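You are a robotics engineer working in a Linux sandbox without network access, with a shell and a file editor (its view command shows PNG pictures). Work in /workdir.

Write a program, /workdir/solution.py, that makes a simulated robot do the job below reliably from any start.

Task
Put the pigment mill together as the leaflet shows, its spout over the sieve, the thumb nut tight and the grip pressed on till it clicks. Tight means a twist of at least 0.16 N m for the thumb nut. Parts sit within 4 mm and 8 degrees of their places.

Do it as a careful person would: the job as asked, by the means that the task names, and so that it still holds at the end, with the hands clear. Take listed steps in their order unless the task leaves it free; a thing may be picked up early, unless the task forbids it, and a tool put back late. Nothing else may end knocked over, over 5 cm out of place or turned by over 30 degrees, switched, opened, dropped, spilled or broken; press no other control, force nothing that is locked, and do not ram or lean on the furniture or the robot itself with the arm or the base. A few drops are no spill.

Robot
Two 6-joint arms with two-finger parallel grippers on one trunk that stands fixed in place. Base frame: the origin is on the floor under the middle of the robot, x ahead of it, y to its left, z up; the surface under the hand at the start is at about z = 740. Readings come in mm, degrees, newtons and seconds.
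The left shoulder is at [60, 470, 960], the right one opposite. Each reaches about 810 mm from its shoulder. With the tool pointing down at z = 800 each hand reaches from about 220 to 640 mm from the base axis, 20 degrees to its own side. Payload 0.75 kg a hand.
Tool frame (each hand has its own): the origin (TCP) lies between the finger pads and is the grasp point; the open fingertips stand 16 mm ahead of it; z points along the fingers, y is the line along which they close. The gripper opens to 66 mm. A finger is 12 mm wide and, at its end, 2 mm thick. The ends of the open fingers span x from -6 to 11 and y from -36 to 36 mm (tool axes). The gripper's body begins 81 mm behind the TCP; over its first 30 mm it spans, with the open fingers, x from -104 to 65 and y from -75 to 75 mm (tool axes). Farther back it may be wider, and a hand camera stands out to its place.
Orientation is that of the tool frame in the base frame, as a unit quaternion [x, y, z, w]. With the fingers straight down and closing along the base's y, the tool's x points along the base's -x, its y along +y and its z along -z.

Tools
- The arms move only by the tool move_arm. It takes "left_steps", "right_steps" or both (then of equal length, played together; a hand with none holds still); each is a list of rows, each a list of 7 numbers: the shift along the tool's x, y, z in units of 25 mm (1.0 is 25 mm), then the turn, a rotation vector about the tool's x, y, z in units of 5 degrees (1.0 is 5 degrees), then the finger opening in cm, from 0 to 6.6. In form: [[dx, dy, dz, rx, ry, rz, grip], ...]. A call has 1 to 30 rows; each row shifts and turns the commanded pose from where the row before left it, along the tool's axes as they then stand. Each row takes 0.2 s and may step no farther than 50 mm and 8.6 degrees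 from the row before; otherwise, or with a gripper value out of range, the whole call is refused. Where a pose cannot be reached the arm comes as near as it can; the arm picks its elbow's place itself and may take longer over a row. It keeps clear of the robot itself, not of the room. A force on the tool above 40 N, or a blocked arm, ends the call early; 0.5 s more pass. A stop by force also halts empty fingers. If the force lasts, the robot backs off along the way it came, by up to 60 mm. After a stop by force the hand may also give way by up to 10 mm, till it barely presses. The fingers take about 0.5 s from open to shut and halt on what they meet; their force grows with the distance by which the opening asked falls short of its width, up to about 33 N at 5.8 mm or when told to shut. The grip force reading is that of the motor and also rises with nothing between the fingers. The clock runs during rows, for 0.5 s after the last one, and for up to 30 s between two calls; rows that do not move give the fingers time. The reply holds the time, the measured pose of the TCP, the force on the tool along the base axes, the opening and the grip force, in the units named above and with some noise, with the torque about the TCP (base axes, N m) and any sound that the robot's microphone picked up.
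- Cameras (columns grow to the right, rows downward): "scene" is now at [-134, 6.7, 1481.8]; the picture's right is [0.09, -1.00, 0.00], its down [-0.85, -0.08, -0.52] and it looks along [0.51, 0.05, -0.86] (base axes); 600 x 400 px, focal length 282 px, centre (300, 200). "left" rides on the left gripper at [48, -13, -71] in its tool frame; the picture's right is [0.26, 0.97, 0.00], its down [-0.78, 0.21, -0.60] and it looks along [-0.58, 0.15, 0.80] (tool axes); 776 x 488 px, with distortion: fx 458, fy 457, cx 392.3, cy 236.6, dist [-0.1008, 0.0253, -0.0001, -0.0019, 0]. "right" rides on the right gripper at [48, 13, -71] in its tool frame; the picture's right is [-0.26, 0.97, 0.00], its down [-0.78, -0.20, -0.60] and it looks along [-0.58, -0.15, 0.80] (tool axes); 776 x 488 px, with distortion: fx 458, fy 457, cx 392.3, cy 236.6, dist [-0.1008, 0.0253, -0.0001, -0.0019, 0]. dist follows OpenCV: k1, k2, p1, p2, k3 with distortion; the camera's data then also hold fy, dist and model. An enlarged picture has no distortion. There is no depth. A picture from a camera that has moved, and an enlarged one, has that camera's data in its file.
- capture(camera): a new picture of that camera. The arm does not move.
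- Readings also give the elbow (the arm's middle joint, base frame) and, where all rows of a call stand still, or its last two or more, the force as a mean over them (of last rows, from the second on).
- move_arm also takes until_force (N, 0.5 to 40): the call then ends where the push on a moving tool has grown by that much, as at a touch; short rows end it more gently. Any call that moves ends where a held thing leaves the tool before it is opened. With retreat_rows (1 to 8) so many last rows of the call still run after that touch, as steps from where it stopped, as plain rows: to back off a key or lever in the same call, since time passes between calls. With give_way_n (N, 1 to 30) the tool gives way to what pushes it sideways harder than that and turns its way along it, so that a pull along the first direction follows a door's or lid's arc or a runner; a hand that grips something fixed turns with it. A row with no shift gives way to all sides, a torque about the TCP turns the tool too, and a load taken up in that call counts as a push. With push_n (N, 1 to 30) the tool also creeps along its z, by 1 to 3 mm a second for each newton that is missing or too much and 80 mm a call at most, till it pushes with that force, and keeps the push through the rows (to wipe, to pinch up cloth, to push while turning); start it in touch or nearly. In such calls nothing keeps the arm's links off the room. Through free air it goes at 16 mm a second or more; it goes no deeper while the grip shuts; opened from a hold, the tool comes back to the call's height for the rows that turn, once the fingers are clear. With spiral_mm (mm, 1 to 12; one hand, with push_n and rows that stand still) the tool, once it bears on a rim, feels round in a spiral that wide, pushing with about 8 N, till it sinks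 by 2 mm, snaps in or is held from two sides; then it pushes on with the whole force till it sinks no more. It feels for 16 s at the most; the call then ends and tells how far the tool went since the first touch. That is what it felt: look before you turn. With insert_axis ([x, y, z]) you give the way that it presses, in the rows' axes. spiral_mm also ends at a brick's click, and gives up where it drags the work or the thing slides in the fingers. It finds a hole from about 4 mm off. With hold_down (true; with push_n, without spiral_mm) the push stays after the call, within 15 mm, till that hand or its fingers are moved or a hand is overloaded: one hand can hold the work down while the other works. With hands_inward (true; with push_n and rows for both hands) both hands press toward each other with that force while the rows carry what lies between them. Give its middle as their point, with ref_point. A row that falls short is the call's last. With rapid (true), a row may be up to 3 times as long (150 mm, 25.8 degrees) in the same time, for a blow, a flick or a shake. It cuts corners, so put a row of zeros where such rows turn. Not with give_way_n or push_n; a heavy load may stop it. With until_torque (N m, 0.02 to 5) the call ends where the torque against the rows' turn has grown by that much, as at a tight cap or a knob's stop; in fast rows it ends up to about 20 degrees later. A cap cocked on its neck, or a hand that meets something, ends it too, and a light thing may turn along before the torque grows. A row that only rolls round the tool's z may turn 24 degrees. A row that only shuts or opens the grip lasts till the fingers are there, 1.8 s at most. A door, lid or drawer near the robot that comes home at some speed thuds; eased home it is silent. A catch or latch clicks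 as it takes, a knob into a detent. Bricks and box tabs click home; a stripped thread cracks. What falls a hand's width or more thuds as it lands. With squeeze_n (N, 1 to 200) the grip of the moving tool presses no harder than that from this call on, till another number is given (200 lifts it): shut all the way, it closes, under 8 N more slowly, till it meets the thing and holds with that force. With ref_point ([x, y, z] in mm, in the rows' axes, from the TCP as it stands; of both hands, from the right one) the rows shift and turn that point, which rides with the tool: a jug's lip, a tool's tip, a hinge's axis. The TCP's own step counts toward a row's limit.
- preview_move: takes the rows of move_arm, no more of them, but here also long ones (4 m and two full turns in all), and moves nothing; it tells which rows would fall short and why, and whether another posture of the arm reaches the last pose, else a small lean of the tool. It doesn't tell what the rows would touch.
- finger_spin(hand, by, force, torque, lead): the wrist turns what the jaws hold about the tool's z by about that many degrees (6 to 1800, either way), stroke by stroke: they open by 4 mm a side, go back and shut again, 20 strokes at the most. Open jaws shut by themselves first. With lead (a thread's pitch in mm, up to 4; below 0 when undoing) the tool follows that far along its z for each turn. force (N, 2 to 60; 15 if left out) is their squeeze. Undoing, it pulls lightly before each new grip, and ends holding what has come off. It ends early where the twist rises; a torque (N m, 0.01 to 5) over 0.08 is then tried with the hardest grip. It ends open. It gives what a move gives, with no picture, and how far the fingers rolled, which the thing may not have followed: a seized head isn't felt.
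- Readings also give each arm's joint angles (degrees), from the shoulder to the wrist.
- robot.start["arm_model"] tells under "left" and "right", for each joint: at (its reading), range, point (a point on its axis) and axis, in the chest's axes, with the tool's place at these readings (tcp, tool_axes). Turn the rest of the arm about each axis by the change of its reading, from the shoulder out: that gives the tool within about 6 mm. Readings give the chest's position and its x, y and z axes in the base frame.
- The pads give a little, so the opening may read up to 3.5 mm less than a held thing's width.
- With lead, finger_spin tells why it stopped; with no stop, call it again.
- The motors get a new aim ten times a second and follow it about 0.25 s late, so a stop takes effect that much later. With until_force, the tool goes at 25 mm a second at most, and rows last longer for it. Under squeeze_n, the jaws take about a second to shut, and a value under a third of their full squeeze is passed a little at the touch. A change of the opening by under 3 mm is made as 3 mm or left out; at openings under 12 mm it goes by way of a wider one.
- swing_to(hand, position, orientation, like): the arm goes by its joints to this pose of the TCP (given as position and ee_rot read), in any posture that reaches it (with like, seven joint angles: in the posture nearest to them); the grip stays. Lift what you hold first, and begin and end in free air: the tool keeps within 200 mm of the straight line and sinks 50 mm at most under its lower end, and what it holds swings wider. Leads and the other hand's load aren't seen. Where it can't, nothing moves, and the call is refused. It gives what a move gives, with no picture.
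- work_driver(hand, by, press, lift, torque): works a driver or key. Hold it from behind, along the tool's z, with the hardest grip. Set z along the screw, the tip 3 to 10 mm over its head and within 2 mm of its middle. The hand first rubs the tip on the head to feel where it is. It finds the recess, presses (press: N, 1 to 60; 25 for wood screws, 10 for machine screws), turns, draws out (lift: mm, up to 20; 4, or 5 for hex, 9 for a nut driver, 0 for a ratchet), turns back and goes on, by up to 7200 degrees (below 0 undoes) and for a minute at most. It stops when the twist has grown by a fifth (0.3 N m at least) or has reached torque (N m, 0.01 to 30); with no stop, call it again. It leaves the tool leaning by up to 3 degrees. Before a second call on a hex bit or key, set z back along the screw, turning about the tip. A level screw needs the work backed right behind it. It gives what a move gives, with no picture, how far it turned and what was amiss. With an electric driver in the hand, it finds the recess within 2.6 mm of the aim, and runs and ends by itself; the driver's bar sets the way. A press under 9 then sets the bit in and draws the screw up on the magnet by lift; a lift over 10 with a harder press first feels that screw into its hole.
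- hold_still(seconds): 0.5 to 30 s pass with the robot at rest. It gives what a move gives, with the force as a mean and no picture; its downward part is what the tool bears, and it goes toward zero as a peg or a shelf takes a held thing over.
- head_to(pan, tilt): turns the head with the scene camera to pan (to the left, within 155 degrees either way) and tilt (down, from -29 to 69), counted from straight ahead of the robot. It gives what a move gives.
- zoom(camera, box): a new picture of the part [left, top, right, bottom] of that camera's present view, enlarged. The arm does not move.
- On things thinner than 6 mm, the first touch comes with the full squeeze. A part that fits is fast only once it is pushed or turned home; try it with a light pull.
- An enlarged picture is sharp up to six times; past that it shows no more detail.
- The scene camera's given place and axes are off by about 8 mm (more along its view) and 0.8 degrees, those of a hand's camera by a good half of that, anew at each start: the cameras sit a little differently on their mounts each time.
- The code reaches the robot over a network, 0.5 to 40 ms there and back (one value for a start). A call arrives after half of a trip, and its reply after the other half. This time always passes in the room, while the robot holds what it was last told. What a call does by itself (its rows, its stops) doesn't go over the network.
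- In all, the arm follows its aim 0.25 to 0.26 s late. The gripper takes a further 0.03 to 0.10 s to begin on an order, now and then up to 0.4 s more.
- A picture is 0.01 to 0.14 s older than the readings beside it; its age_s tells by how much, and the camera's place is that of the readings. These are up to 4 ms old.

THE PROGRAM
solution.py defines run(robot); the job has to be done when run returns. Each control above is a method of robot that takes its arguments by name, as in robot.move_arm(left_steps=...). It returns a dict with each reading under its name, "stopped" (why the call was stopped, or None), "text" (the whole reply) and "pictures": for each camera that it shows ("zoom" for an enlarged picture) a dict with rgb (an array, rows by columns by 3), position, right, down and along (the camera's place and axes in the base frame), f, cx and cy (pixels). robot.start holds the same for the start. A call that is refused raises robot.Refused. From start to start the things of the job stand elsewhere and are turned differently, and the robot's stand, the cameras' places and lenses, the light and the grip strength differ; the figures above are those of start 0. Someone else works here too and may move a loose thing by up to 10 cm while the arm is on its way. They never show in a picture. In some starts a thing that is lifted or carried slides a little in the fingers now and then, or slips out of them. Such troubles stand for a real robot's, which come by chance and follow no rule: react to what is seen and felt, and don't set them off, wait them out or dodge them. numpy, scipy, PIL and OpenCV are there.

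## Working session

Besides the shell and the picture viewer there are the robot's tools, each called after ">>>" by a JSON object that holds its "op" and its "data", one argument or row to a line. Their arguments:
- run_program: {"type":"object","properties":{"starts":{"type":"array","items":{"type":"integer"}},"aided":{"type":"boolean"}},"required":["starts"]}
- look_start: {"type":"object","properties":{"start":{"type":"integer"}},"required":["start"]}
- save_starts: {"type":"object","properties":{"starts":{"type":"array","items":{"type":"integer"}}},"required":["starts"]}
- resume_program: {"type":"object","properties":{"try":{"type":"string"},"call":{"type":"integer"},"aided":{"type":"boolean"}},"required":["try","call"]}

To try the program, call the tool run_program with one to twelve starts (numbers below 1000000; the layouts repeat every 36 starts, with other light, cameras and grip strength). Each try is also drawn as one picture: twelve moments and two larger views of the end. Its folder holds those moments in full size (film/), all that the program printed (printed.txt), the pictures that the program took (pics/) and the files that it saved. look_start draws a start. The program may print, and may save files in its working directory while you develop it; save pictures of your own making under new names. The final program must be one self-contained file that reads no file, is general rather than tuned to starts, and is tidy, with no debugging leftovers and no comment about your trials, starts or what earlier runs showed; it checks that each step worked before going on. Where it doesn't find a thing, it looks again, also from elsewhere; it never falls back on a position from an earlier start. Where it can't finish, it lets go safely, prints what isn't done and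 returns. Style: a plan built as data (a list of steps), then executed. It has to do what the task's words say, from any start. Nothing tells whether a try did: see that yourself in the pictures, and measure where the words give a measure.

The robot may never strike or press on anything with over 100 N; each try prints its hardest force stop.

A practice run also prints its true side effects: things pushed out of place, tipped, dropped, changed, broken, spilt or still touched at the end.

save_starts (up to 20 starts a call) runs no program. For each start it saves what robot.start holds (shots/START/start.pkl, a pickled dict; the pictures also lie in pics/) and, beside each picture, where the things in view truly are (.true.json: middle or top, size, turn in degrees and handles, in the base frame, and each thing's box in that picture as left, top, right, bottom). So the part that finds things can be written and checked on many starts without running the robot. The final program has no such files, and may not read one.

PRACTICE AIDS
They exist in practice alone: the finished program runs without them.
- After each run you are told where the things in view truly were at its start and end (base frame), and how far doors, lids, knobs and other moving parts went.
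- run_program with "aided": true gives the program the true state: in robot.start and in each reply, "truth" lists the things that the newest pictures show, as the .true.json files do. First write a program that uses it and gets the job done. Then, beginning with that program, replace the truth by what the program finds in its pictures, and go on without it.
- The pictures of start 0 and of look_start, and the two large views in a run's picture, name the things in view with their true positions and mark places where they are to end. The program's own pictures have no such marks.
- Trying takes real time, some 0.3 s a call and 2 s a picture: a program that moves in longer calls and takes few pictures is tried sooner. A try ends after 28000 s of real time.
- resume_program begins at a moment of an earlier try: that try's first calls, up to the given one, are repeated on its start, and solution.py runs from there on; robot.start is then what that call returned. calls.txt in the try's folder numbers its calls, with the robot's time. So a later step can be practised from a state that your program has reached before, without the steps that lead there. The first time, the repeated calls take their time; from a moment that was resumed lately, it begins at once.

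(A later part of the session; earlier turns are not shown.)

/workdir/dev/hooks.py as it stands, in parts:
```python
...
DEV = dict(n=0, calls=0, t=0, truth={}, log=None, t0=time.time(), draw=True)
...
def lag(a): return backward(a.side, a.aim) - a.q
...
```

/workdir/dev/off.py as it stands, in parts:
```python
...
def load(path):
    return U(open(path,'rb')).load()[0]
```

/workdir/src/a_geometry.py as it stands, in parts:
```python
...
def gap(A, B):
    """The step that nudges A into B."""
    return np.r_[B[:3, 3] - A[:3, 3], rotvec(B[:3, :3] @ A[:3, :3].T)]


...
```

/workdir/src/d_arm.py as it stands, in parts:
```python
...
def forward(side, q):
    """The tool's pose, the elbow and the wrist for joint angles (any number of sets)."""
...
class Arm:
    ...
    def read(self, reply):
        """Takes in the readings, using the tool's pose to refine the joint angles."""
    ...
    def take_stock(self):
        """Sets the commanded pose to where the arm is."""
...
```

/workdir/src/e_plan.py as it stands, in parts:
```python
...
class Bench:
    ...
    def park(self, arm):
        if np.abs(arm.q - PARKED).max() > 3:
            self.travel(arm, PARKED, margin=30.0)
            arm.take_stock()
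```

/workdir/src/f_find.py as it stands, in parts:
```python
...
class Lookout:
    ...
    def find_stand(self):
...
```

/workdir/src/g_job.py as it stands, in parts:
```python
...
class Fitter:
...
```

```bash
cd /workdir; cat src/g_job.py; cat dev/hooks.py dev/e1.py dev/r.py dev/build.py dev/off.py
```

```text
# ----------------------------------------------------------------------------
# The work
# ----------------------------------------------------------------------------

FIRST_STROKE = 40.0
TWIST = 0.27


class Fitter:
    def __init__(self, robot):
        self.link = Link(robot)
        self.bench = Bench(self.link)
        self.lookout = Lookout(self.bench)
        self.arms, self.parts, self.handy = self.link.arms, self.bench.parts, None

    # Getting ready

    def survey(self):
        for arm in self.arms:
            arm.take_stock()
            self.bench.park(arm)
        view = self.lookout.find_stand()
        self.lookout.find_parts(list(self.parts.values()), view)

    def find_camera(self, arm):
        """Finds where the hand's camera sits from the fingers' outlines."""
        pairs = []
        for opening in (WIDE_OPEN, 40, 16):
            arm.grip(opening, rest=3)
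            view = arm.look()
            fingers = [Frame(finger.T, arm.tool, finger.shape) for finger in arm.fingers]
            if not pairs:
                outlines = [outline(view, finger, fingers)[1:] for finger in fingers]
                _, offset = best_shifts(slide(view, *map(np.concatenate, zip(*outlines)), 60, 4), 4, 1)[0]
                middle = view.pixels(arm.tool.T[:3, 3])
                arm.camera.T[:3, 3] += (view.ray(middle) - view.ray(middle + offset)) @ arm.tool.T[:3, :3] * 90
            pairs += [(view, finger) for finger in fingers]
        fit(pairs, {arm.camera: (4, 0.3)}, reaches=(30, 20, 12, 8))
        scores = fit(pairs, {arm.camera: (2, 0.2)}, reaches=(4, 2, 2))
        log(arm.name, 'camera', arm.camera.T[:3, 3], np.array(scores)[:, 0])  #DEV
        arm.grip(WIDE_OPEN)
        return np.median([score for score, _ in scores]) > 0.6

    def sight_stand(self, arm):
        """Calibrates an arm by one more picture of the stand."""
        bench, view, things = self.bench, arm.look(), self.bench.solids()
        bodies, expected, results = [bench.stand, bench.brackets], arm.tool.T, []
        for _, middle, offset in matches(view, bench.stand, things, 40 if len(arm.sightings) > 1 else 110, count=3):
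            arm.tool.T = expected
            swing_camera(view, arm.tool, middle, offset)
            fit([(view, body) for body in bodies], {arm.tool: (10, 3)}, things, (16, 12, 8, 6))
            scores = fit([(view, body) for body in bodies], {arm.tool: (5, 1.5)}, things, (4, 3, 2))
            results.append((np.average([s for s, _ in scores], weights=[n + 1 for _, n in scores]), arm.tool.T))
        score, arm.tool.T = max(results, key=lambda result: result[0], default=(0, expected))
        dev_draw('calib', view, bodies, things, (score, gap(expected, arm.tool.T)))  #DEV
        if score > 0.45:
            arm.calibrate(arm.tool.T, apply(bench.stand.world, (25, 0, 50)))
        arm.tool.T = arm.tool_at(arm.q)

    def calibrate(self, arm):
        bench, target = self.bench, apply(self.bench.stand.world, (25, 0, 50))
        postures, _ = bench.viewpoints(arm, target, (240, 300, 370), (-30, -15, 0, 15, 30), 40, bench.other(arm).bodies())
        postures = postures[np.abs(postures[:, 5]) < 100]
        visited, camera_found = [], False
        while len(arm.sightings) < 6:
            if len(visited) >= min(12, len(postures)):
                raise Trouble(f"the {arm.name} hand does not see the stand")
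            if visited:
                novelty = norm((postures[:, None] - visited) * (3, 2, 1.5, 1, 1, 0.5), axis=2).min(1)
            else:
                novelty = -norm(postures[:, 3:] - (0, 70, 0), axis=1)
            visited.append(postures[novelty.argmax()])
            bench.travel(arm, visited[-1], margin=35.0)
            camera_found = camera_found or self.find_camera(arm)
            if camera_found:
                self.sight_stand(arm)
        bench.park(arm)

    # Taking a part

    def spot(self, arm, part, reach):
        """Looks for a loose part within reach mm of where it is thought to lie."""
        view, things = arm.look(), self.bench.solids()
        expected, tool, results = part.T, arm.tool.T, []
        centre = part.centre
        pixel = view.pixels(centre)
        for _, _, offset in matches(view, part, things, reach * view.f[0] / norm(centre - view.frame.world[:3, 3]), count=3):
            part.T, arm.tool.T = pose(level_point(view, pixel + offset, centre[2]) - centre) @ expected, tool
            fit([(view, part)], {part: (4, 4, 1.5, 3, 3, 4)}, things, (16, 10, 6))
            score = fit([(view, part)], {part: (2, 2, 1, 2, 2, 2)}, things, (4, 3, 2))[0][0]
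            results.append((score, part.T))
        score, part.T = max(results, key=lambda result: result[0], default=(0, expected))
        dev_draw('spot ' + part.name, view, [part], things, (score, gap(expected, part.T)))  #DEV
        log('  ', dev_truth(self, part))  #DEV
        if score < 0.42:
            part.T, part.found = expected, False
            raise Trouble(f"the {part.name} is not where it was")

    def see_in_hand(self, arm, view=None):
        """Finds how the held part sits between the fingers."""
        part, view, things = arm.held, view or arm.look(), self.bench.solids()
        expected, results = part.T, []
        pixel, distance = view.pixels(part.centre), norm(part.centre - view.frame.world[:3, 3])
        for offset in [(0, 0)] + [offset for _, _, offset in matches(view, part, things, 50, count=2)]:
            part.T = pose((view.ray(pixel + offset) - view.ray(pixel)) @ arm.tool.T[:3, :3] * distance) @ expected
            fit([(view, part)], {part: (3, 1, 3, 4, 7, 4)}, things, (20, 14, 9, 6))
            results.append((fit([(view, part)], {part: (1.5, 2.5)}, things, (4, 3, 2))[0][0], part.T))
        score, part.T = max(results, key=lambda result: result[0])
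        dev_draw('hand ' + part.name, view, [part], things, (score, gap(expected, part.T)))  #DEV
        return score

    def pick(self, part, arm, index):
        bench, grasp, width = self.bench, part.grasps[index], part.widths[index]
        bench.park(bench.other(arm))
        arm.opening, planned = opening_for(width), part.world
        bench.reach(arm, planned @ grasp @ shift(z=-BACK_OFF))
        self.spot(arm, part, 25)
        moved = gap(planned, part.world)
        if norm(moved[:3]) > 12 or norm(moved[3:]) > 20:
            raise Trouble(f"the {part.name} lies otherwise than planned for")
        arm.line(part.world @ grasp @ shift(z=-22), step=12)
        self.spot(arm, part, 8)
        arm.settle(part.world @ grasp, within=1.2, tries=2, step=6)
        arm.grip(0, rest=3)
        log('width', arm.width)  #DEV
        if not width - 5 < arm.width < width + 4 or arm.width < 0.5:
            raise Trouble(f"the fingers missed the {part.name}")
        arm.held, part.parent, part.T = part, arm.tool, inv(grasp)
        arm.line(lifted(arm.tool.T, LIFT), step=7, rest=2)
        if self.see_in_hand(arm) < 0.35:
            raise Trouble(f"the {part.name} is not seen in the hand")

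    def release(self, arm):
        part = arm.held
        arm.held, part.T, part.parent = None, part.world, None
        arm.grip(opening_for(part.widths[0]), rest=2)

    def withdraw(self, arm):
        arm.line(arm.tool.T @ shift(z=-BACK_OFF), step=10, rest=2)

    # Putting a part in its place

    def watch(self, arm, target, tools):
        """Brings the other hand to where its camera sees the target from the side."""
        watcher = self.bench.other(arm)
        working = [body for tool in tools for body in arm.bodies(arm.joints_for(tool))]
        postures, sights = self.bench.viewpoints(watcher, target, (210, 260, 330, 420), (20, 30, 40, 50), 30, working)
        if not len(postures):
            raise Trouble("no place to watch from")
        eyes = (watcher.tool_at(postures) @ watcher.camera.T)[:, :3, 3]
        own = unit(np.cross(target - (tools[0] @ arm.camera.T)[:3, 3], UP))
        marks = target + np.vstack([at_height(polygon(14, 6), z) for z in (-12, 6)])
        screens = arm.bodies(arm.joints_for(tools[0])) + [self.bench.stand]
        hidden = np.array([1 - visible_from(eye, marks, screens).mean() for eye in eyes])
        costs = strain(postures) + 4 * hidden + 3 * (1 - np.abs(sights @ own)) + norm(eyes - target, axis=1) / 150
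        log('watch', costs.min().round(2), 'hidden', hidden[costs.argmin()].round(2), 'sight', sights[costs.argmin()], 'dist', norm(eyes - target, axis=1)[costs.argmin()].round())  #DEV
        watcher.opening = WIDE_OPEN
        self.bench.travel(watcher, postures[costs.argmin()], margin=25.0)

    def measure(self, arm, part, rough=False):
        """Fits a part, the mill and both hands to a picture from each hand. Returns how well the part matches."""
        bench, watcher = self.bench, self.bench.other(arm)
        views = [arm.look(), watcher.close_up(part.world[:3, 3] - 20 * UP, 85)]
        seated = [other for other in self.parts.values() if other.seated and other is not part]
        for other in seated:
            bench.set_seated(other)
        things = bench.solids()
        pairs = [(view, body) for body in [part, bench.stand] + seated for view in views]
        before = [frame.T for frame in (arm.tool, watcher.tool, part)]  #DEV
        if rough:
            if arm.held is part:
                self.see_in_hand(arm, views[0])
            fit(pairs, {arm.tool: (2.5, 0.4), watcher.tool: (3, 0.5), part: (0.7, 1.0)}, things, (22, 15, 10), spacing=9)
        spreads = {other: (other.play[0],) * 2 + (0.25, 0.3, 0.3, other.play[1]) for other in seated}
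        scores = fit(pairs, {arm.tool: (1.0, 0.2), watcher.tool: (1.5, 0.3), part: (1.0, 1.5), **spreads}, things, (8, 5, 3, 2))
        for view in views: dev_draw('measure ' + part.name, view, [part, bench.stand] + seated, things, (np.array(scores)[:, 0], *[gap(T, f.T) for T, f in zip(before, (arm.tool, watcher.tool, part))]) if view is views[0] else '')  #DEV
        for hand in self.arms:
            hand.set_trim(hand.tool.T)
        return max(scores[0][0], scores[1][0])

    def align(self, arm, height, within):
        """Brings the held part over its seat, at this height, by what both cameras see."""
        part = arm.held
        for attempt in range(4):
            believed = part.world
            if self.measure(arm, part, rough=attempt == 0) < 0.35:
                raise Trouble(f"the {part.name} is not seen in the hand")
            goal = part.nearest(lifted(self.bench.seat(part), height))
            miss, surprise = gap(part.world, goal), gap(believed, part.world)
            log(' align', miss, 'surprise', surprise, dev_truth(self, part))  #DEV
            if norm(miss[:2]) < within and abs(miss[2]) < 3.5 and norm(miss[3:]) < 1.5:
                return
            arm.settle(goal @ inv(part.T), within, tries=2, step=5)
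            if norm(surprise[:3]) < within / 2 and norm(miss[:3]) < 6:
                return

    def stir(self, arm, target, radius, turn):
        """Leads the held part round the target in a spiral, turning it to and fro, so that it finds its way in."""
        t = np.linspace(0, 1, 20)
        size = np.minimum(np.minimum(0.35 + t, 6 * (1 - t)), 1)
        tools = [target @ shift(*(s * radius * np.array([np.cos(a), np.sin(a)]))) @ rz(s * turn * np.sin(0.7 * a)) @ inv(arm.held.T)
                 for s, a in zip(size, 6 * np.pi * t)]
        arm.follow(arm.joints_for(np.array(tools)), learn=False)

    def lower(self, arm, target, floor, tight=()):
        """Lowers the held part till it is floor mm above the target, gently at the heights where the fit gets tight.

        Returns the height that it got to."""
        part, target, stalls = arm.held, arm.held.nearest(target), 0

        def height():
            return part.world[2, 3] - target[2, 3]

        while height() > floor + 1.2 and stalls < 3:
            start = height()
            aim = max([floor - 2.5, start - 20] + [min(level, start) - 4.5 - stalls for level in tight if start > level - 5])
            arm.line(lifted(target, aim) @ inv(part.T), step=4, rest=0, learn=False)
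            log('  lower', round(aim, 1), gap(lifted(target, aim), part.world))  #DEV
            if height() > max(aim + 3, floor + 1.2):
                self.stir(arm, lifted(target, aim), 1.5 + 0.75 * stalls, 2 + stalls if part.symmetry else 0)
                log('  stirred', gap(lifted(target, aim), part.world))  #DEV
            stalls = stalls + 1 if height() > start - 1.5 else 0
        return height()

    def put_down(self, arm, target):
        part = arm.held
        self.bench.reach(arm, lifted(target, LIFT) @ inv(part.T))
        self.see_in_hand(arm)
        arm.settle(lifted(part.nearest(target), 7) @ inv(part.T), within=1.5, tries=2)
        arm.line(lifted(part.nearest(target), -3) @ inv(part.T), step=3, rest=0, learn=False)
        self.release(arm)
        part.T = part.nearest(pose((*part.T[:2, 3], target[2, 3]), target[:3, :3]))
        self.withdraw(arm)

    def hover(self, arm, seat, turn):
        """Brings the held part over its seat, and the other hand to where it can watch."""
        part = arm.held
        tools = [lifted(seat, rise) @ inv(part.T) for rise in (part.entry, part.clear + 25, 0)]
        self.bench.reach(arm, lifted(seat, part.clear + 18) @ inv(part.T))
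        last = seat @ rz(turn) @ inv(part.T)
        self.watch(arm, lifted(seat, part.entry)[:3, 3], tools + [last, last @ shift(z=-BACK_OFF)])
        if part.clear > part.entry:
            self.align(arm, part.clear + 10, 2.5)
            arm.line(lifted(part.nearest(self.bench.seat(part)), part.entry + 7) @ inv(part.T), step=7)

    def offset(self, part):
        """How far a part is off its seat: (mm, degrees)."""
        miss = gap(part.world, part.nearest(self.bench.seat(part)))
        return norm(miss[:3]), norm(miss[3:])

    def thread_on(self, arm):
        """Lowers the held part onto its seat."""
        part = arm.held
        for _ in range(5):
            self.align(arm, part.entry + 5, 1.2)
            height = self.lower(arm, self.bench.seat(part), 0, tight=(part.entry,))
            self.measure(arm, part, rough=True)
            log('height', height, self.offset(part))  #DEV
            if self.offset(part)[0] < 3:
                return
            arm.line(lifted(arm.tool.T, part.entry + 5 - height), step=4, rest=2, learn=False)
        raise Trouble(f"the {part.name} does not go on")

    def bring(self, part, turn=0.0):
        """Takes a part, by way of the board if need be, and holds it over its seat. Returns the arm that holds it."""
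        for _ in range(4):
            stations, legs = self.bench.route(part, turn)
            _, arm, kind = legs[0]
            index = stations[0].best(arm, kind)
            target = stations[1].tools[stations[1].best(arm, kind)] @ inv(part.grasps[index])
            log(' grasp', arm.name, 'z', stations[0].tools[index][:3, 2], '->', (target @ part.grasps[index])[:3, 2], 'q', arm.joints_for(stations[0].tools[index]), arm.joints_for(target @ part.grasps[index]))  #DEV
            self.pick(part, arm, index)
            if len(legs) == 1:
                self.hover(arm, target, turn)
                return arm
            self.put_down(arm, target)
        raise Trouble(f"the {part.name} could not be brought into a good grip")

    def place(self, name):
        part = self.parts[name]
        arm = self.bring(part)
        self.thread_on(arm)
        self.release(arm)
        self.withdraw(arm)
        self.measure(arm, part, rough=True)
        log('SEATED', part.name, gap(part.nearest(self.bench.stand.world @ part.seat), part.world))  #DEV
        self.bench.set_seated(part)

    # The thumb nut

    def arc(self, part, tool, angle, step):
        """The tool poses, at most step degrees apart, of a turn about the part's seat."""
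        seat = self.bench.seat(part)
        return np.array([seat @ rz(a) @ inv(seat) @ tool for a in np.linspace(0, angle, int(abs(angle) / step) + 2)])

    def height(self, part):
        return (inv(self.bench.seat(part)) @ part.world)[2, 3]

    def start_thread(self, name):
        """Sets the nut on the spindle's tip and gives it a first turn."""
        part = self.parts[name]
        arm = self.bring(part, turn=-FIRST_STROKE)
        for attempt in range(5):
            self.align(arm, part.entry + 5, 1.0)
            pressed = lifted(part.nearest(self.bench.seat(part)), THREAD_START - 3.5)
            arm.line(pressed @ inv(part.T), step=4, rest=0, learn=False)
            self.stir(arm, pressed, 1.5 + 0.3 * attempt, 0)
            self.measure(arm, part, rough=True)
            miss = gap(part.nearest(lifted(self.bench.seat(part), THREAD_START)), part.world)
            log('thread', miss, dev_truth(self, part))  #DEV
            if norm(miss[:2]) < 1.6 and miss[2] < 0.8 and norm(miss[3:]) < 4:
                break
            arm.line(lifted(arm.tool.T, 7), step=4, rest=2, learn=False)
        else:
            raise Trouble(f"the {part.name} does not find the thread")
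        tools = self.arc(part, lifted(part.world, -2) @ inv(part.T), -FIRST_STROKE, 5)
        arm.follow(arm.joints_for(tools[1:]), learn=False)
        self.release(arm)
        part.seated = True
        self.withdraw(arm)
        self.measure(arm, part, rough=True)
        if self.height(part) > THREAD_START + 0.7 or lean(part.world) > 4:
            part.seated = False
            raise Trouble(f"the {part.name} has not caught the thread")
        self.handy = arm

    def screw_tight(self, name):
        """Turns the nut down stroke by stroke till the twist stops the hand twice in a row."""
        bench, part = self.bench, self.parts[name]
        arm, grasp, angle = bench.best_stroke(part, self.handy)
        log('strokes', arm.name, angle, grasp[:3, 2])  #DEV
        height, stops, idle, unseen = self.height(part), 0, 0, np.inf

        def first_pose():
            return lifted(bench.seat(part), height) @ grasp

        bench.park(bench.other(arm))
        arm.opening = opening_for(part.widths[0])
        bench.reach(arm, first_pose() @ shift(z=-BACK_OFF))
        self.watch(arm, part.centre, [*self.arc(part, first_pose(), -angle, 20), first_pose() @ shift(z=-BACK_OFF)])
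        self.measure(arm, part, rough=True)
        arm.line(first_pose(), step=6)
        for _ in range(int(1.5 * THREAD_START / PITCH * 360 / angle) + 6):
            travel = PITCH * angle / 360
            if unseen > 400 or height < travel + 0.6:
                part.T = part.nearest(lifted(bench.seat(part), height))
                if self.measure(arm, part) < 0.35:
                    raise Trouble(f"the {part.name} is not seen on the spindle")
                height, unseen = self.height(part), 0
                log('nut at', height, dev_truth(self, part))  #DEV
                idle += height < 0.45
                if height < 0.8 and (stops >= 2 or idle > 2 + 150 / angle):
                    self.withdraw(arm)
                    return bench.set_seated(part)
                if stops >= 4:
                    raise Trouble(f"the {part.name} binds before it is down")
                arm.settle(first_pose(), within=1.5, tries=1)
            tools = self.arc(part, first_pose(), -angle, 3 if height < travel + 0.4 else 7.9)
            arm.grip(0)
            if abs(arm.width - part.widths[0]) > 3.5:
                raise Trouble(f"the fingers missed the {part.name}")
            stopped = arm.follow(arm.joints_for(tools[1:]), learn=False, until_torque=TWIST)["stopped"]
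            log(' stroke', DEV['last'][arm.name + '_ft_torque'], gap(tools[-1], arm.tool.T))  #DEV
            arm.grip(part.widths[0] + 14)
            turned = min(np.linspace(0, angle, len(tools))[np.argmin([norm(gap(T, arm.tool.T)[3:]) for T in tools])], angle)
            if stopped:
                arm.take_stock()
            stops, unseen = (stops + 1, np.inf) if stopped else (0, unseen + angle)
            height = max(height - PITCH * turned / 360, 0)
            arm.follow(arm.joints_for(self.arc(part, first_pose(), -turned, 7.9)[-2::-1]))
        raise Trouble(f"the {part.name} does not get tight")



# ---------------- DEV HOOKS ----------------
import pickle, time, os, traceback, sys
np.set_printoptions(precision=2, suppress=True, linewidth=250)
DEV = dict(n=0, calls=0, t=0, truth={}, log=None, t0=time.time(), draw=True)
def log(*a):
    if DEV['log'] is None: DEV['log'] = open('log.txt', 'w')
    print(f"[{DEV['calls']} {DEV['t']:.0f}s {time.time()-DEV['t0']:.0f}]", *a, file=DEV['log'], flush=True)
def dev_reply(control, arguments, reply):
    DEV['calls'] += 1; DEV['t'] = reply.get('t', DEV['t']); DEV['last'] = reply
    for t in reply.get('truth', []): DEV['truth'][t['name']] = t
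    extra = [l for l in reply['text'].split('\n') if not l.startswith(('t:', 'left', 'right', 'chest', 'head'))]
    if control not in ('capture', 'zoom') and (extra or reply['stopped']): log('REPLY', control, reply['stopped'], extra)
def dev_save(tag, data):
    DEV['n'] += 1; pickle.dump(data, open(f"{DEV['n']:03d}_{tag}.pkl", 'wb'))
def dev_draw(tag, view, bodies, things, info=''):
    DEV['n'] += 1
    if info != '': log(f"#{DEV['n']}", tag, *[np.round(x, 2) for x in info])
    if not DEV['draw']: return
    k = 2 if view.size[0] < 1000 else 1
    im = cv2.resize(np.ascontiguousarray(view.rgb), None, fx=k, fy=k, interpolation=cv2.INTER_CUBIC)
    for i, b in enumerate(bodies):
        for p in outline(view, b, things, spacing=6, most=700)[1]:
            cv2.circle(im, tuple(np.round(((p + .5) * k - .5) * 8).astype(int).tolist()), 10, (0, 255, 0) if i == 0 else (0, 255, 255), -1, cv2.LINE_AA, 3)
    os.makedirs('v', exist_ok=True); cv2.imwrite(f"v/{DEV['n']:03d}_{tag.replace(' ', '_')}.jpg", im[..., ::-1], [1, 88])
TRUE = {'cup': 'china cup', 'sieve': 'brass sieve', 'pan': 'copper pan', 'bed stone': 'grey bed stone', 'runner stone': 'red runner stone', 'crank': 'crank arm', 'collar': 'brass collar', 'thumb nut': 'thumb nut', 'grip': 'wooden grip'}
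def true_pose(part, t, az=0):
    c = part.shape.corners; mid = (c.min(0) + c.max(0)) / 2
    return pose(t['centre']) @ (rz(az) @ ry(t['tilt']) @ rz(-az) if t['tilt'] else np.eye(4)) @ rz(t['yaw']) @ pose(-mid)
def dev_find(self, parts, view):
    if view is None: view = self.enlarged(self.work_area())
    T = DEV['truth']; s = T['mill stand']
    move = self.bench.stand.T @ inv(pose(s['centre']) @ rz(s['yaw']) @ shift(-40, 0, -83))
    for part in parts:
        t = T[TRUE[part.name]]; res = []
        for az in (range(0, 360, 15) if t['tilt'] else [0]):
            part.T = move @ true_pose(part, t, az)
            res.append((fit([(view, part)], {part: (2, 3)}, (), (4, 3, 2))[0][0], part.T))
        sc, part.T = max(res, key=lambda r: r[0]); part.found = True
        log('found', part.name, round(sc, 2), part.centre, lean(part.T).round())
    dev_draw('parts', view, parts, ())
class P(pickle.Pickler):
    def persistent_id(s, o): return 'robot' if o is DEV['robot'] else None
class U(pickle.Unpickler):
    def persistent_load(s, pid): return DEV['robot']
    def find_class(s, m, n): return globals()[n] if m == '<run_path>' else super().find_class(m, n)
def checkpoint(f, tag):
    import types
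    m = types.ModuleType('<run_path>'); m.__dict__.update(globals()); old = sys.modules.get('<run_path>'); sys.modules['<run_path>'] = m
    P(open(f"ck_{tag.replace(' ', '_')}.pkl", 'wb')).dump((f, DEV['calls'], DEV['truth'])); log('CHECKPOINT', tag, DEV['calls'])
def restore(path):
    f, DEV['calls'], DEV['truth'] = U(open(path, 'rb')).load()
    fresh = mill_parts()
    for n, p in f.parts.items():
        p.__dict__.update({k: v for k, v in fresh[n].__dict__.items() if k not in ('T', 'parent', 'found', 'seated')})
    f.bench.stand.shape = stand_shape()
    for a in f.arms:
        a.__dict__.setdefault('push', 0.0); a.read(DEV['robot'].start)
        if not hasattr(a, 'lens'):
            import json
            a.lens = View(dict(json.load(open(os.path.dirname(path) + f'/pics/000_{a.name}.json')), rgb=np.zeros((488, 776, 3), np.uint8)), a.camera); a.extra[:] = 0
    return f
def lag(a): return backward(a.side, a.aim) - a.q
def main(robot, body):
    DEV['robot'] = robot
    for t in robot.start.get('truth', []): DEV['truth'][t['name']] = t
    try: body(robot)
    except Exception: log(traceback.format_exc()); print(traceback.format_exc()[-200:])
    pickle.dump(DEV.get('lag', []), open('lag.pkl', 'wb'))
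def run(robot): main(robot, body)
def dev_truth(f, part):
    T = DEV['truth']; t = T.get(TRUE[part.name])
    if t is None or 'mill stand' not in T: return ''
    s = T['mill stand']; S = pose(s['centre']) @ rz(s['yaw']) @ shift(-40, 0, -83)
    c = part.shape.corners; mine = inv(f.bench.stand.world) @ part.world
    return f"true {apply(inv(S), t['centre'])} yaw {wrap(t['yaw'] - s['yaw'], part.symmetry or 360):.0f} tilt {t['tilt']} | mine {apply(mine, (c.min(0) + c.max(0)) / 2)} yaw {wrap(heading(mine[:3, 0]), part.symmetry or 360):.1f} tilt {lean(mine):.1f}"
def body(robot):
    f=Fitter(robot); f.survey()
    for a in f.arms: f.calibrate(a)
    checkpoint(f,'ready')
    for n in list(f.parts)[:8]:
        f.place(n); checkpoint(f,n)
def rd(arm):
    r=DEV['last']; return np.array(r[arm.name+'_force']), np.array(r[arm.name+'_ft_torque']), r[arm.name+'_width']
def body(robot):
    f=restore('/workdir/runs/016_start18/ck_collar.pkl'); b=f.bench
    for a in f.arms: a.take_stock()
    f.start_thread('thumb nut'); f.screw_tight('thumb nut'); checkpoint(f,'tight')
    part=f.parts['grip']
    for a in f.arms: b.park(a)
    f.lookout.find_parts([part])
    arm=f.bring(part); checkpoint(f,'above')
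    f.align(arm,part.entry+5,1.2)
    h=f.lower(arm,b.seat(part),0,tight=(part.entry,)); log('h',h,rd(arm))
    f.measure(arm,part,rough=True); log('off',gap(part.nearest(b.seat(part)),part.world),dev_truth(f,part)); checkpoint(f,'on')
    if f.height(part)>part.entry-5: return
    for F in (4,8,12,16,20,24,28):
        arm.push=F; T=part.nearest(b.seat(part)); arm.follow([arm.joints_for(lifted(T,f.height(part))@inv(part.T))],rest=3,learn=False)
        log('push',F,rd(arm),gap(T,part.world),f.link.clicks,DEV['truth']['mill stand'])
        f.measure(arm,part); log('off',gap(part.nearest(b.seat(part)),part.world),dev_truth(f,part),dev_truth(f,f.parts['crank']))
        if f.link.clicks or DEV['truth']['mill stand']['tilt']>1: break
    for F in np.linspace(arm.push,0,4)[1:]:
        arm.push=F; arm.follow([arm.q],learn=False)
    f.release(arm); f.withdraw(arm); f.measure(arm,part,rough=True); log('off',gap(part.nearest(b.seat(part)),part.world),dev_truth(f,part))
import sys,glob
mode=sys.argv[1]
src=''.join(open(f).read() for f in sorted(glob.glob('/workdir/src/*.py')))
if mode=='final':
    src='\n'.join(l for l in src.split('\n') if not l.endswith('#DEV')).rstrip()+'\n'
else:
    src+=open('/workdir/dev/hooks.py').read()+open(f'/workdir/dev/{mode}.py').read()
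compile(src,'solution.py','exec'); open('/workdir/solution.py','w').write(src)
import glob,sys
exec(''.join(open(f).read() for f in sorted(glob.glob('/workdir/src/*.py')))+open('/workdir/dev/hooks.py').read())
DEV['log']=sys.stdout
class Fake:
    start=None
DEV['robot']=Fake()
def load(path):
    return U(open(path,'rb')).load()[0]
```

```bash
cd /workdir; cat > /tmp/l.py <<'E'
exec(open('/workdir/dev/off.py').read())
L=pickle.load(open('runs/020_start18/lag.pkl','rb'))
for side,q,lg,way,d,held,learn,w,push in L[-22:]:
    T=forward(side,q)[0]
    poses=forward(side,q+0.01*np.eye(7,6,-1))[0]
    J=np.array([gap(poses[0],t) for t in poses[1:]]).T*100   # mm/deg, deg/deg
    Jm=np.vstack([J[:3]/1000/np.radians(1),J[3:]])
    tau=Jm.T@w
    print(push,q,'lag',lg,'tau',tau,'w',w)
E
python3 /tmp/l.py; ls runs/020_start18; ls runs | tail -30; cat dev/ds.py
```

```text
0.0 [ 62.32  49.12  75.68 -32.17  31.94  55.64] lag [-0.23 -0.43 -1.14 -0.36 -0.1   0.22] tau [ 0.02 -0.24  1.84  0.28  1.23  0.1 ] w [-4.8   6.9   3.1   0.04 -0.01  0.14]
0.0 [ 62.3   49.34  75.48 -32.29  31.98  55.72] lag [ 0.35 -0.59 -1.   -0.61  0.17  0.97] tau [-0.94 -0.34  1.69 -0.01  1.23 -0.05] w [-2.9   7.5   3.1   0.   -0.01 -0.06]
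0.0 [ 62.37  45.    75.79 -30.01  35.21  53.01] lag [ 0.25 -2.16 -0.95 -0.07  0.01 -0.31] tau [0.15 2.33 1.32 0.22 0.21 0.01] w [-0.2  -0.2  -3.9   0.   -0.01  0.02]
0.0 [21.62 34.13 75.33 57.58 61.69 86.28] lag [-0.38 -0.91  0.4   0.5  -0.01 -0.44] tau [-0.36 -0.83 -0.99  0.34 -0.36  0.09] w [ 2.3  -0.9   1.7   0.06  0.12 -0.01]
0.0 [ 66.51  38.4   65.59 -48.07  40.08  62.32] lag [ 0.24 -0.63 -1.04 -0.68 -0.2   0.41] tau [-0.82 -0.28  1.64  0.22  1.41  0.01] w [-3.8  -8.3   0.5  -0.07  0.06 -0.06]
0.0 [21.32 34.57 77.11 58.83 60.6  84.15] lag [-0.31 -0.61  0.13  0.51  0.13 -0.43] tau [ 0.07 -1.62 -1.    0.41  0.1   0.04] w [ 0.2  -0.2   3.1   0.06  0.09 -0.05]
0.0 [21.24 35.02 78.19 60.29 59.79 82.44] lag [-0.27 -0.38 -0.13  0.15  0.1  -0.23] tau [-0.16 -2.16 -1.76  0.67 -0.24  0.07] w [ 2.   -1.1   4.    0.08  0.09 -0.01]
0.0 [21.24 35.66 77.89 60.19 59.86 82.12] lag [ 0.2  -0.78 -0.7   0.13 -0.18 -0.34] tau [ 0.72 -0.27  1.74 -0.31  1.45  0.15] w [-7.6   3.8   1.1  -0.04  0.11  0.11]
0.0 [21.27 36.71 79.4  62.11 58.18 79.33] lag [ 0.3  -0.18 -0.12 -0.04  0.17 -0.28] tau [-1.4  -3.2  -2.35  0.78 -0.32  0.09] w [ 2.8   1.    5.8   0.03  0.12 -0.02]
0.0 [21.23 36.94 78.87 61.73 58.69 79.45] lag [-0.24 -2.04  0.42  0.18 -0.14 -0.41] tau [-1.4   0.09 -2.16  0.7  -1.75  0.14] w [ 9.3  -4.   -0.8  -0.05  0.12  0.08]
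0.0 [21.18 36.92 79.17 62.31 58.46 79.15] lag [ 0.41 -0.39  0.1  -0.54 -0.12 -0.1 ] tau [-1.26 -3.2  -3.03  0.97 -0.72 -0.03] w [ 5.2  -0.9   5.4  -0.01  0.04 -0.1 ]
4 [21.31 36.64 79.24 61.47 58.26 79.93] lag [ 0.24 -1.55 -0.54 -0.18  0.05  0.47] tau [-0.83  0.48 -1.69  0.49 -1.43 -0.02] w [ 7.9  -3.9  -1.6  -0.11  0.02 -0.06]
8 [21.35 36.6  79.39 61.62 57.99 80.13] lag [ 0.23 -0.01 -0.26 -0.81  0.21  0.51] tau [-0.31 -4.25 -2.94  1.11 -0.17 -0.06] w [ 1.6  -0.6   7.3  -0.05 -0.1   0.04]
12 [21.21 36.84 79.43 62.24 58.12 79.72] lag [-0.01  1.01  0.26 -1.4  -0.28 -0.03] tau [-0.05 -7.97 -3.55  1.65  1.21  0.05] w [-4.4   3.2  14.7  -0.12  0.01  0.07]
16 [21.36 36.29 80.32 62.51 57.05 80.21] lag [ 0.22  0.47  1.19 -2.05  0.51 -0.07] tau [ 0.8  -6.33 -5.53  2.3  -0.66 -0.11] w [ 5.7  -5.9  10.4  -0.24 -0.13 -0.01]
20 [21.54 35.83 80.98 62.41 56.06 80.55] lag [ 0.24  1.01  1.73 -2.27  0.36  0.46] tau [-0.82 -9.37 -8.45  2.98 -1.42 -0.12] w [11.   -6.   15.7  -0.07 -0.04 -0.15]
24 [21.61 35.53 81.91 62.67 55.19 80.69] lag [ 0.34  1.49  1.88 -2.89  0.3   0.67] tau [ -1.77 -10.53  -9.73   3.41  -1.75  -0.03] w [13.8  -5.9  17.7  -0.17  0.09 -0.19]
28 [21.2  36.04 84.13 62.57 53.37 80.33] lag [ 0.83  1.26  1.02 -2.85  1.08  1.1 ] tau [-1.32 -8.79 -8.53  2.91 -1.8  -0.12] w [12.3  -6.1  13.8  -0.23 -0.22  0.06]
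18.666666666666664 [21.29 35.73 84.78 63.06 52.68 80.3 ] lag [ 0.16  0.83  1.54 -1.97  0.47  0.6 ] tau [-1.1  -8.23 -9.43  2.82 -2.23 -0.36] w [17.   -8.9  12.4  -0.05 -0.12 -0.43]
9.333333333333332 [21.36 35.5  85.24 63.41 52.17 80.2 ] lag [ 0.18 -0.65  0.75 -1.08  0.42  0.75] tau [-1.08 -3.06 -5.75  1.44 -2.11 -0.36] w [14.8  -7.3   3.4  -0.01 -0.09 -0.47]
0.0 [21.47 35.15 85.91 63.89 51.41 80.01] lag [ 0.15 -1.92 -0.4  -0.36  0.8   0.81] tau [-1.37  2.06 -3.33  0.56 -2.8  -0.22] w [17.3  -8.6  -6.    0.04  0.04 -0.41]
0.0 [16.92 28.5  90.35 61.42 56.06 80.62] lag [-0.41 -1.94 -0.04  0.11  0.32  0.15] tau [-0.83  1.06 -1.6   0.35 -1.62 -0.05] w [ 8.3  -3.6  -2.8   0.   -0.1   0.05]
036_mosaic.pkl
calls.txt
ck_above.pkl
ck_on.pkl
ck_tight.pkl
film
film.png
lag.pkl
log.txt
pics
printed.txt
solution.py
v
002_start0
003_start13
004_start13
004_start15
005_start15
005_start18
006_start0
006_start13
007_start13
008_start13
009_start13
010_start13
011_start13
012_start13
013_start13
014_start13
015_start13
016_start13
016_start15
016_start18
017_start15
018_start18
019_start18
020_start18
exec(open('/workdir/dev/off.py').read())
from scipy.spatial import cKDTree
def mkview(s,frame=None):
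    rgb,f,c,d=s['view']
    return View(dict(rgb=rgb,f=f[0],fy=f[1],cx=c[0]+.5,cy=c[1]+.5,dist=d),frame or Frame(s['cam']))
FS={s:finger_shape(s) for s in(-1,1)}
def arm_bodies(s):
    out=[]
    for side,T,w in s['arms']:
        sh=Shape()
        for b in hand_boxes(side): sh.solid(box(*b))
        t=Frame(T,shape=sh); out+=[t]+[Frame(shift(y=k*w/2),t,FS[k]) for k in(-1,1)]
    return out
def crop(view,body,things=(),dots=True,W=600,H=460,gamma=.7,others=()):
    px=outline(view,body,things,spacing=3,most=900)[1]
    allp=view.pixels(apply(body.world,body.shape.corners)); lo,hi=np.clip(allp.min(0),0,view.size),np.clip(allp.max(0),0,view.size)
    c=(lo+hi)/2; k=min(W/((hi-lo)[0]*1.1+10),H/((hi-lo)[1]*1.1+10))
    M=np.array([[k,0,W/2-k*c[0]],[0,k,H/2-k*c[1]]])
    im=cv2.warpAffine(np.ascontiguousarray(view.rgb),M,(W,H),flags=cv2.INTER_CUBIC); im=(255*(im/255)**gamma).astype(np.uint8)
    if dots:
        for b,col in [(body,(0,255,0))]+[(o,(0,255,255)) for o in others]:
            for p in outline(view,b,things,spacing=12/k,most=900)[1]@M[:,:2].T+M[:,2]: cv2.circle(im,tuple(np.round(p*8).astype(int).tolist()),9,col,-1,cv2.LINE_AA,3)
    return im
def sheet(ims,c=3,path='/tmp/m.jpg'):
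    ims=list(ims)
    while len(ims)%c: ims.append(ims[0]*0)
    cv2.imwrite(path,np.vstack([np.hstack(ims[i:i+c]) for i in range(0,len(ims),c)])[...,::-1],[1,90])
def bundle(items,spreads,P,free,reaches=(6,4,3,2,2),sig=2.0,most=500,spacing=4):
    """items: (view, body, others); bodies may have .make(P)->Shape"""
    loose=list(spreads); n=6*len(loose); m=len(free); P0=dict(P); exp=[f.T for f in loose]; index={id(f):i for i,f in enumerate(loose)}
    stiff=np.r_[np.concatenate([np.repeat(s,6//len(s)) for s in spreads.values()]),np.full(m,sig)]**-2.
    for reach in reaches:
        cache={}
        def shp(mk,k=None):
            if (mk,k) not in cache: cache[mk,k]=mk(P if k is None else {**P,k:P[k]+0.1})
            return cache[mk,k]
        for v,b,o in items:
            for x in [b,*o]:
                if hasattr(x,'make'): x.shape=shp(x.make)
        terms=[]
        for v,b,o in items:
            own,px,nm,w=outline(v,b,o,spacing,most)
            if len(own)<4: terms.append(None); continue
            pts=apply(b.world,own)
            slope=np.stack([((v.pixels(pts+0.01*d)-px)*nm).sum(1) for d in np.eye(3)],1)*100
            idx=[];cols=[]
            for f in set(b.chain()+v.frame.chain()):
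                sg=(f in b.chain())-(f in v.frame.chain())
                if sg and id(f) in index:
                    i=index[id(f)]; ax=np.eye(3) if f.parent is None else f.parent.world[:3,:3]
                    cols.append(sg*np.c_[slope@ax,np.radians(np.cross(pts-f.world[:3,3],slope))@ax]); idx+=range(6*i,6*i+6)
            if hasattr(b,'make'):
                eye=apply(inv(b.world),v.frame.world[:3,3])
                E0,T0,_=b.shape.edges(eye); t0=T0[cKDTree(E0).query(own)[1]]
                for j,k in enumerate(free):
                    E,T,_=shp(b.make,k).edges(eye)
                    if E.shape==E0.shape and np.allclose(E,E0): continue
                    dd,ii=cKDTree(np.c_[E,T*3]).query(np.c_[own,t0*3])
                    d=E[ii]-own; tt=T[ii]+t0; tt/=norm(tt,axis=1)[:,None]; d-=tt*(d*tt).sum(1)[:,None]
                    d=np.where((dd<0.6)[:,None],d,0)
                    cols.append(((d@b.world[:3,:3].T)*slope).sum(1)[:,None]/0.1); idx.append(n+j)
            terms.append((np.array(idx),np.hstack(cols),w,*edge_peaks(v,px,nm,reach)) if cols else None)
        drift=np.r_[np.concatenate([gap(T,f.T) for T,f in zip(exp,loose)]),[P[k]-P0[k] for k in free]]
        step=np.zeros(n+m)
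        for width in np.geomspace(0.6*reach,max(0.2*reach,0.55),7):
            H,g,sc=np.diag(stiff),-stiff*drift,[]
            for t in terms:
                if t is None: sc.append(np.nan); continue
                idx,J,w,pl,st=t
                miss=pl-(J@step[idx])[:,None]; pull=st**2*np.exp(-.5*(miss/width)**2)
                tr=w[:,None]*pull/(pull.sum(1,keepdims=True)+.15)/(1+width**2)
                H[np.ix_(idx,idx)]+=J.T@(J*tr.sum(1)[:,None]); g[idx]+=J.T@(tr*pl).sum(1)
                sc.append((st*np.exp(-.5*miss**2)).max(1)@w/w.sum())
            step=np.linalg.solve(H,g)
        sd=np.sqrt(np.diag(inv(H)))
        for i,f in enumerate(loose): f.T=nudge(f.T,step[6*i:6*i+6])
        for j,k in enumerate(free): P[k]+=step[n+j]
    print('score',np.nanmean(sc).round(3),' '.join(f'{k}={P[k]:.2f}({sd[n+j]:.2f})' for j,k in enumerate(free)))
    for v,b,o in items:
        if hasattr(b,'make'): b.shape=b.make(P)
    return np.array(sc)
```

```bash
cd /workdir; cat > dev/col.py <<'E'
def body(robot):
    f=Fitter(robot); DEV['draw']=False
    for arm in f.arms:
        arm.take_stock(); f.bench.park(arm)
    view=f.lookout.find_stand()
    pickle.dump(dict(view=(view.rgb,view.f,view.centre,view.dist),cam=f.lookout.eye.T,board=f.bench.board.T,truth=DEV['truth'],q=[a.q for a in f.arms],wide=(f.lookout.wide.rgb,f.lookout.wide.f,f.lookout.wide.centre,f.lookout.wide.dist)),open('survey.pkl','wb'))
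    for n in os.listdir('.'):
        if n.endswith('mosaic.pkl'): os.remove(n)
E
python3 dev/build.py col; df -h /workdir | tail -1; du -sh runs
```

```text
/dev/vda        252G  3.9G   78G   5% /
1.9G	runs
```

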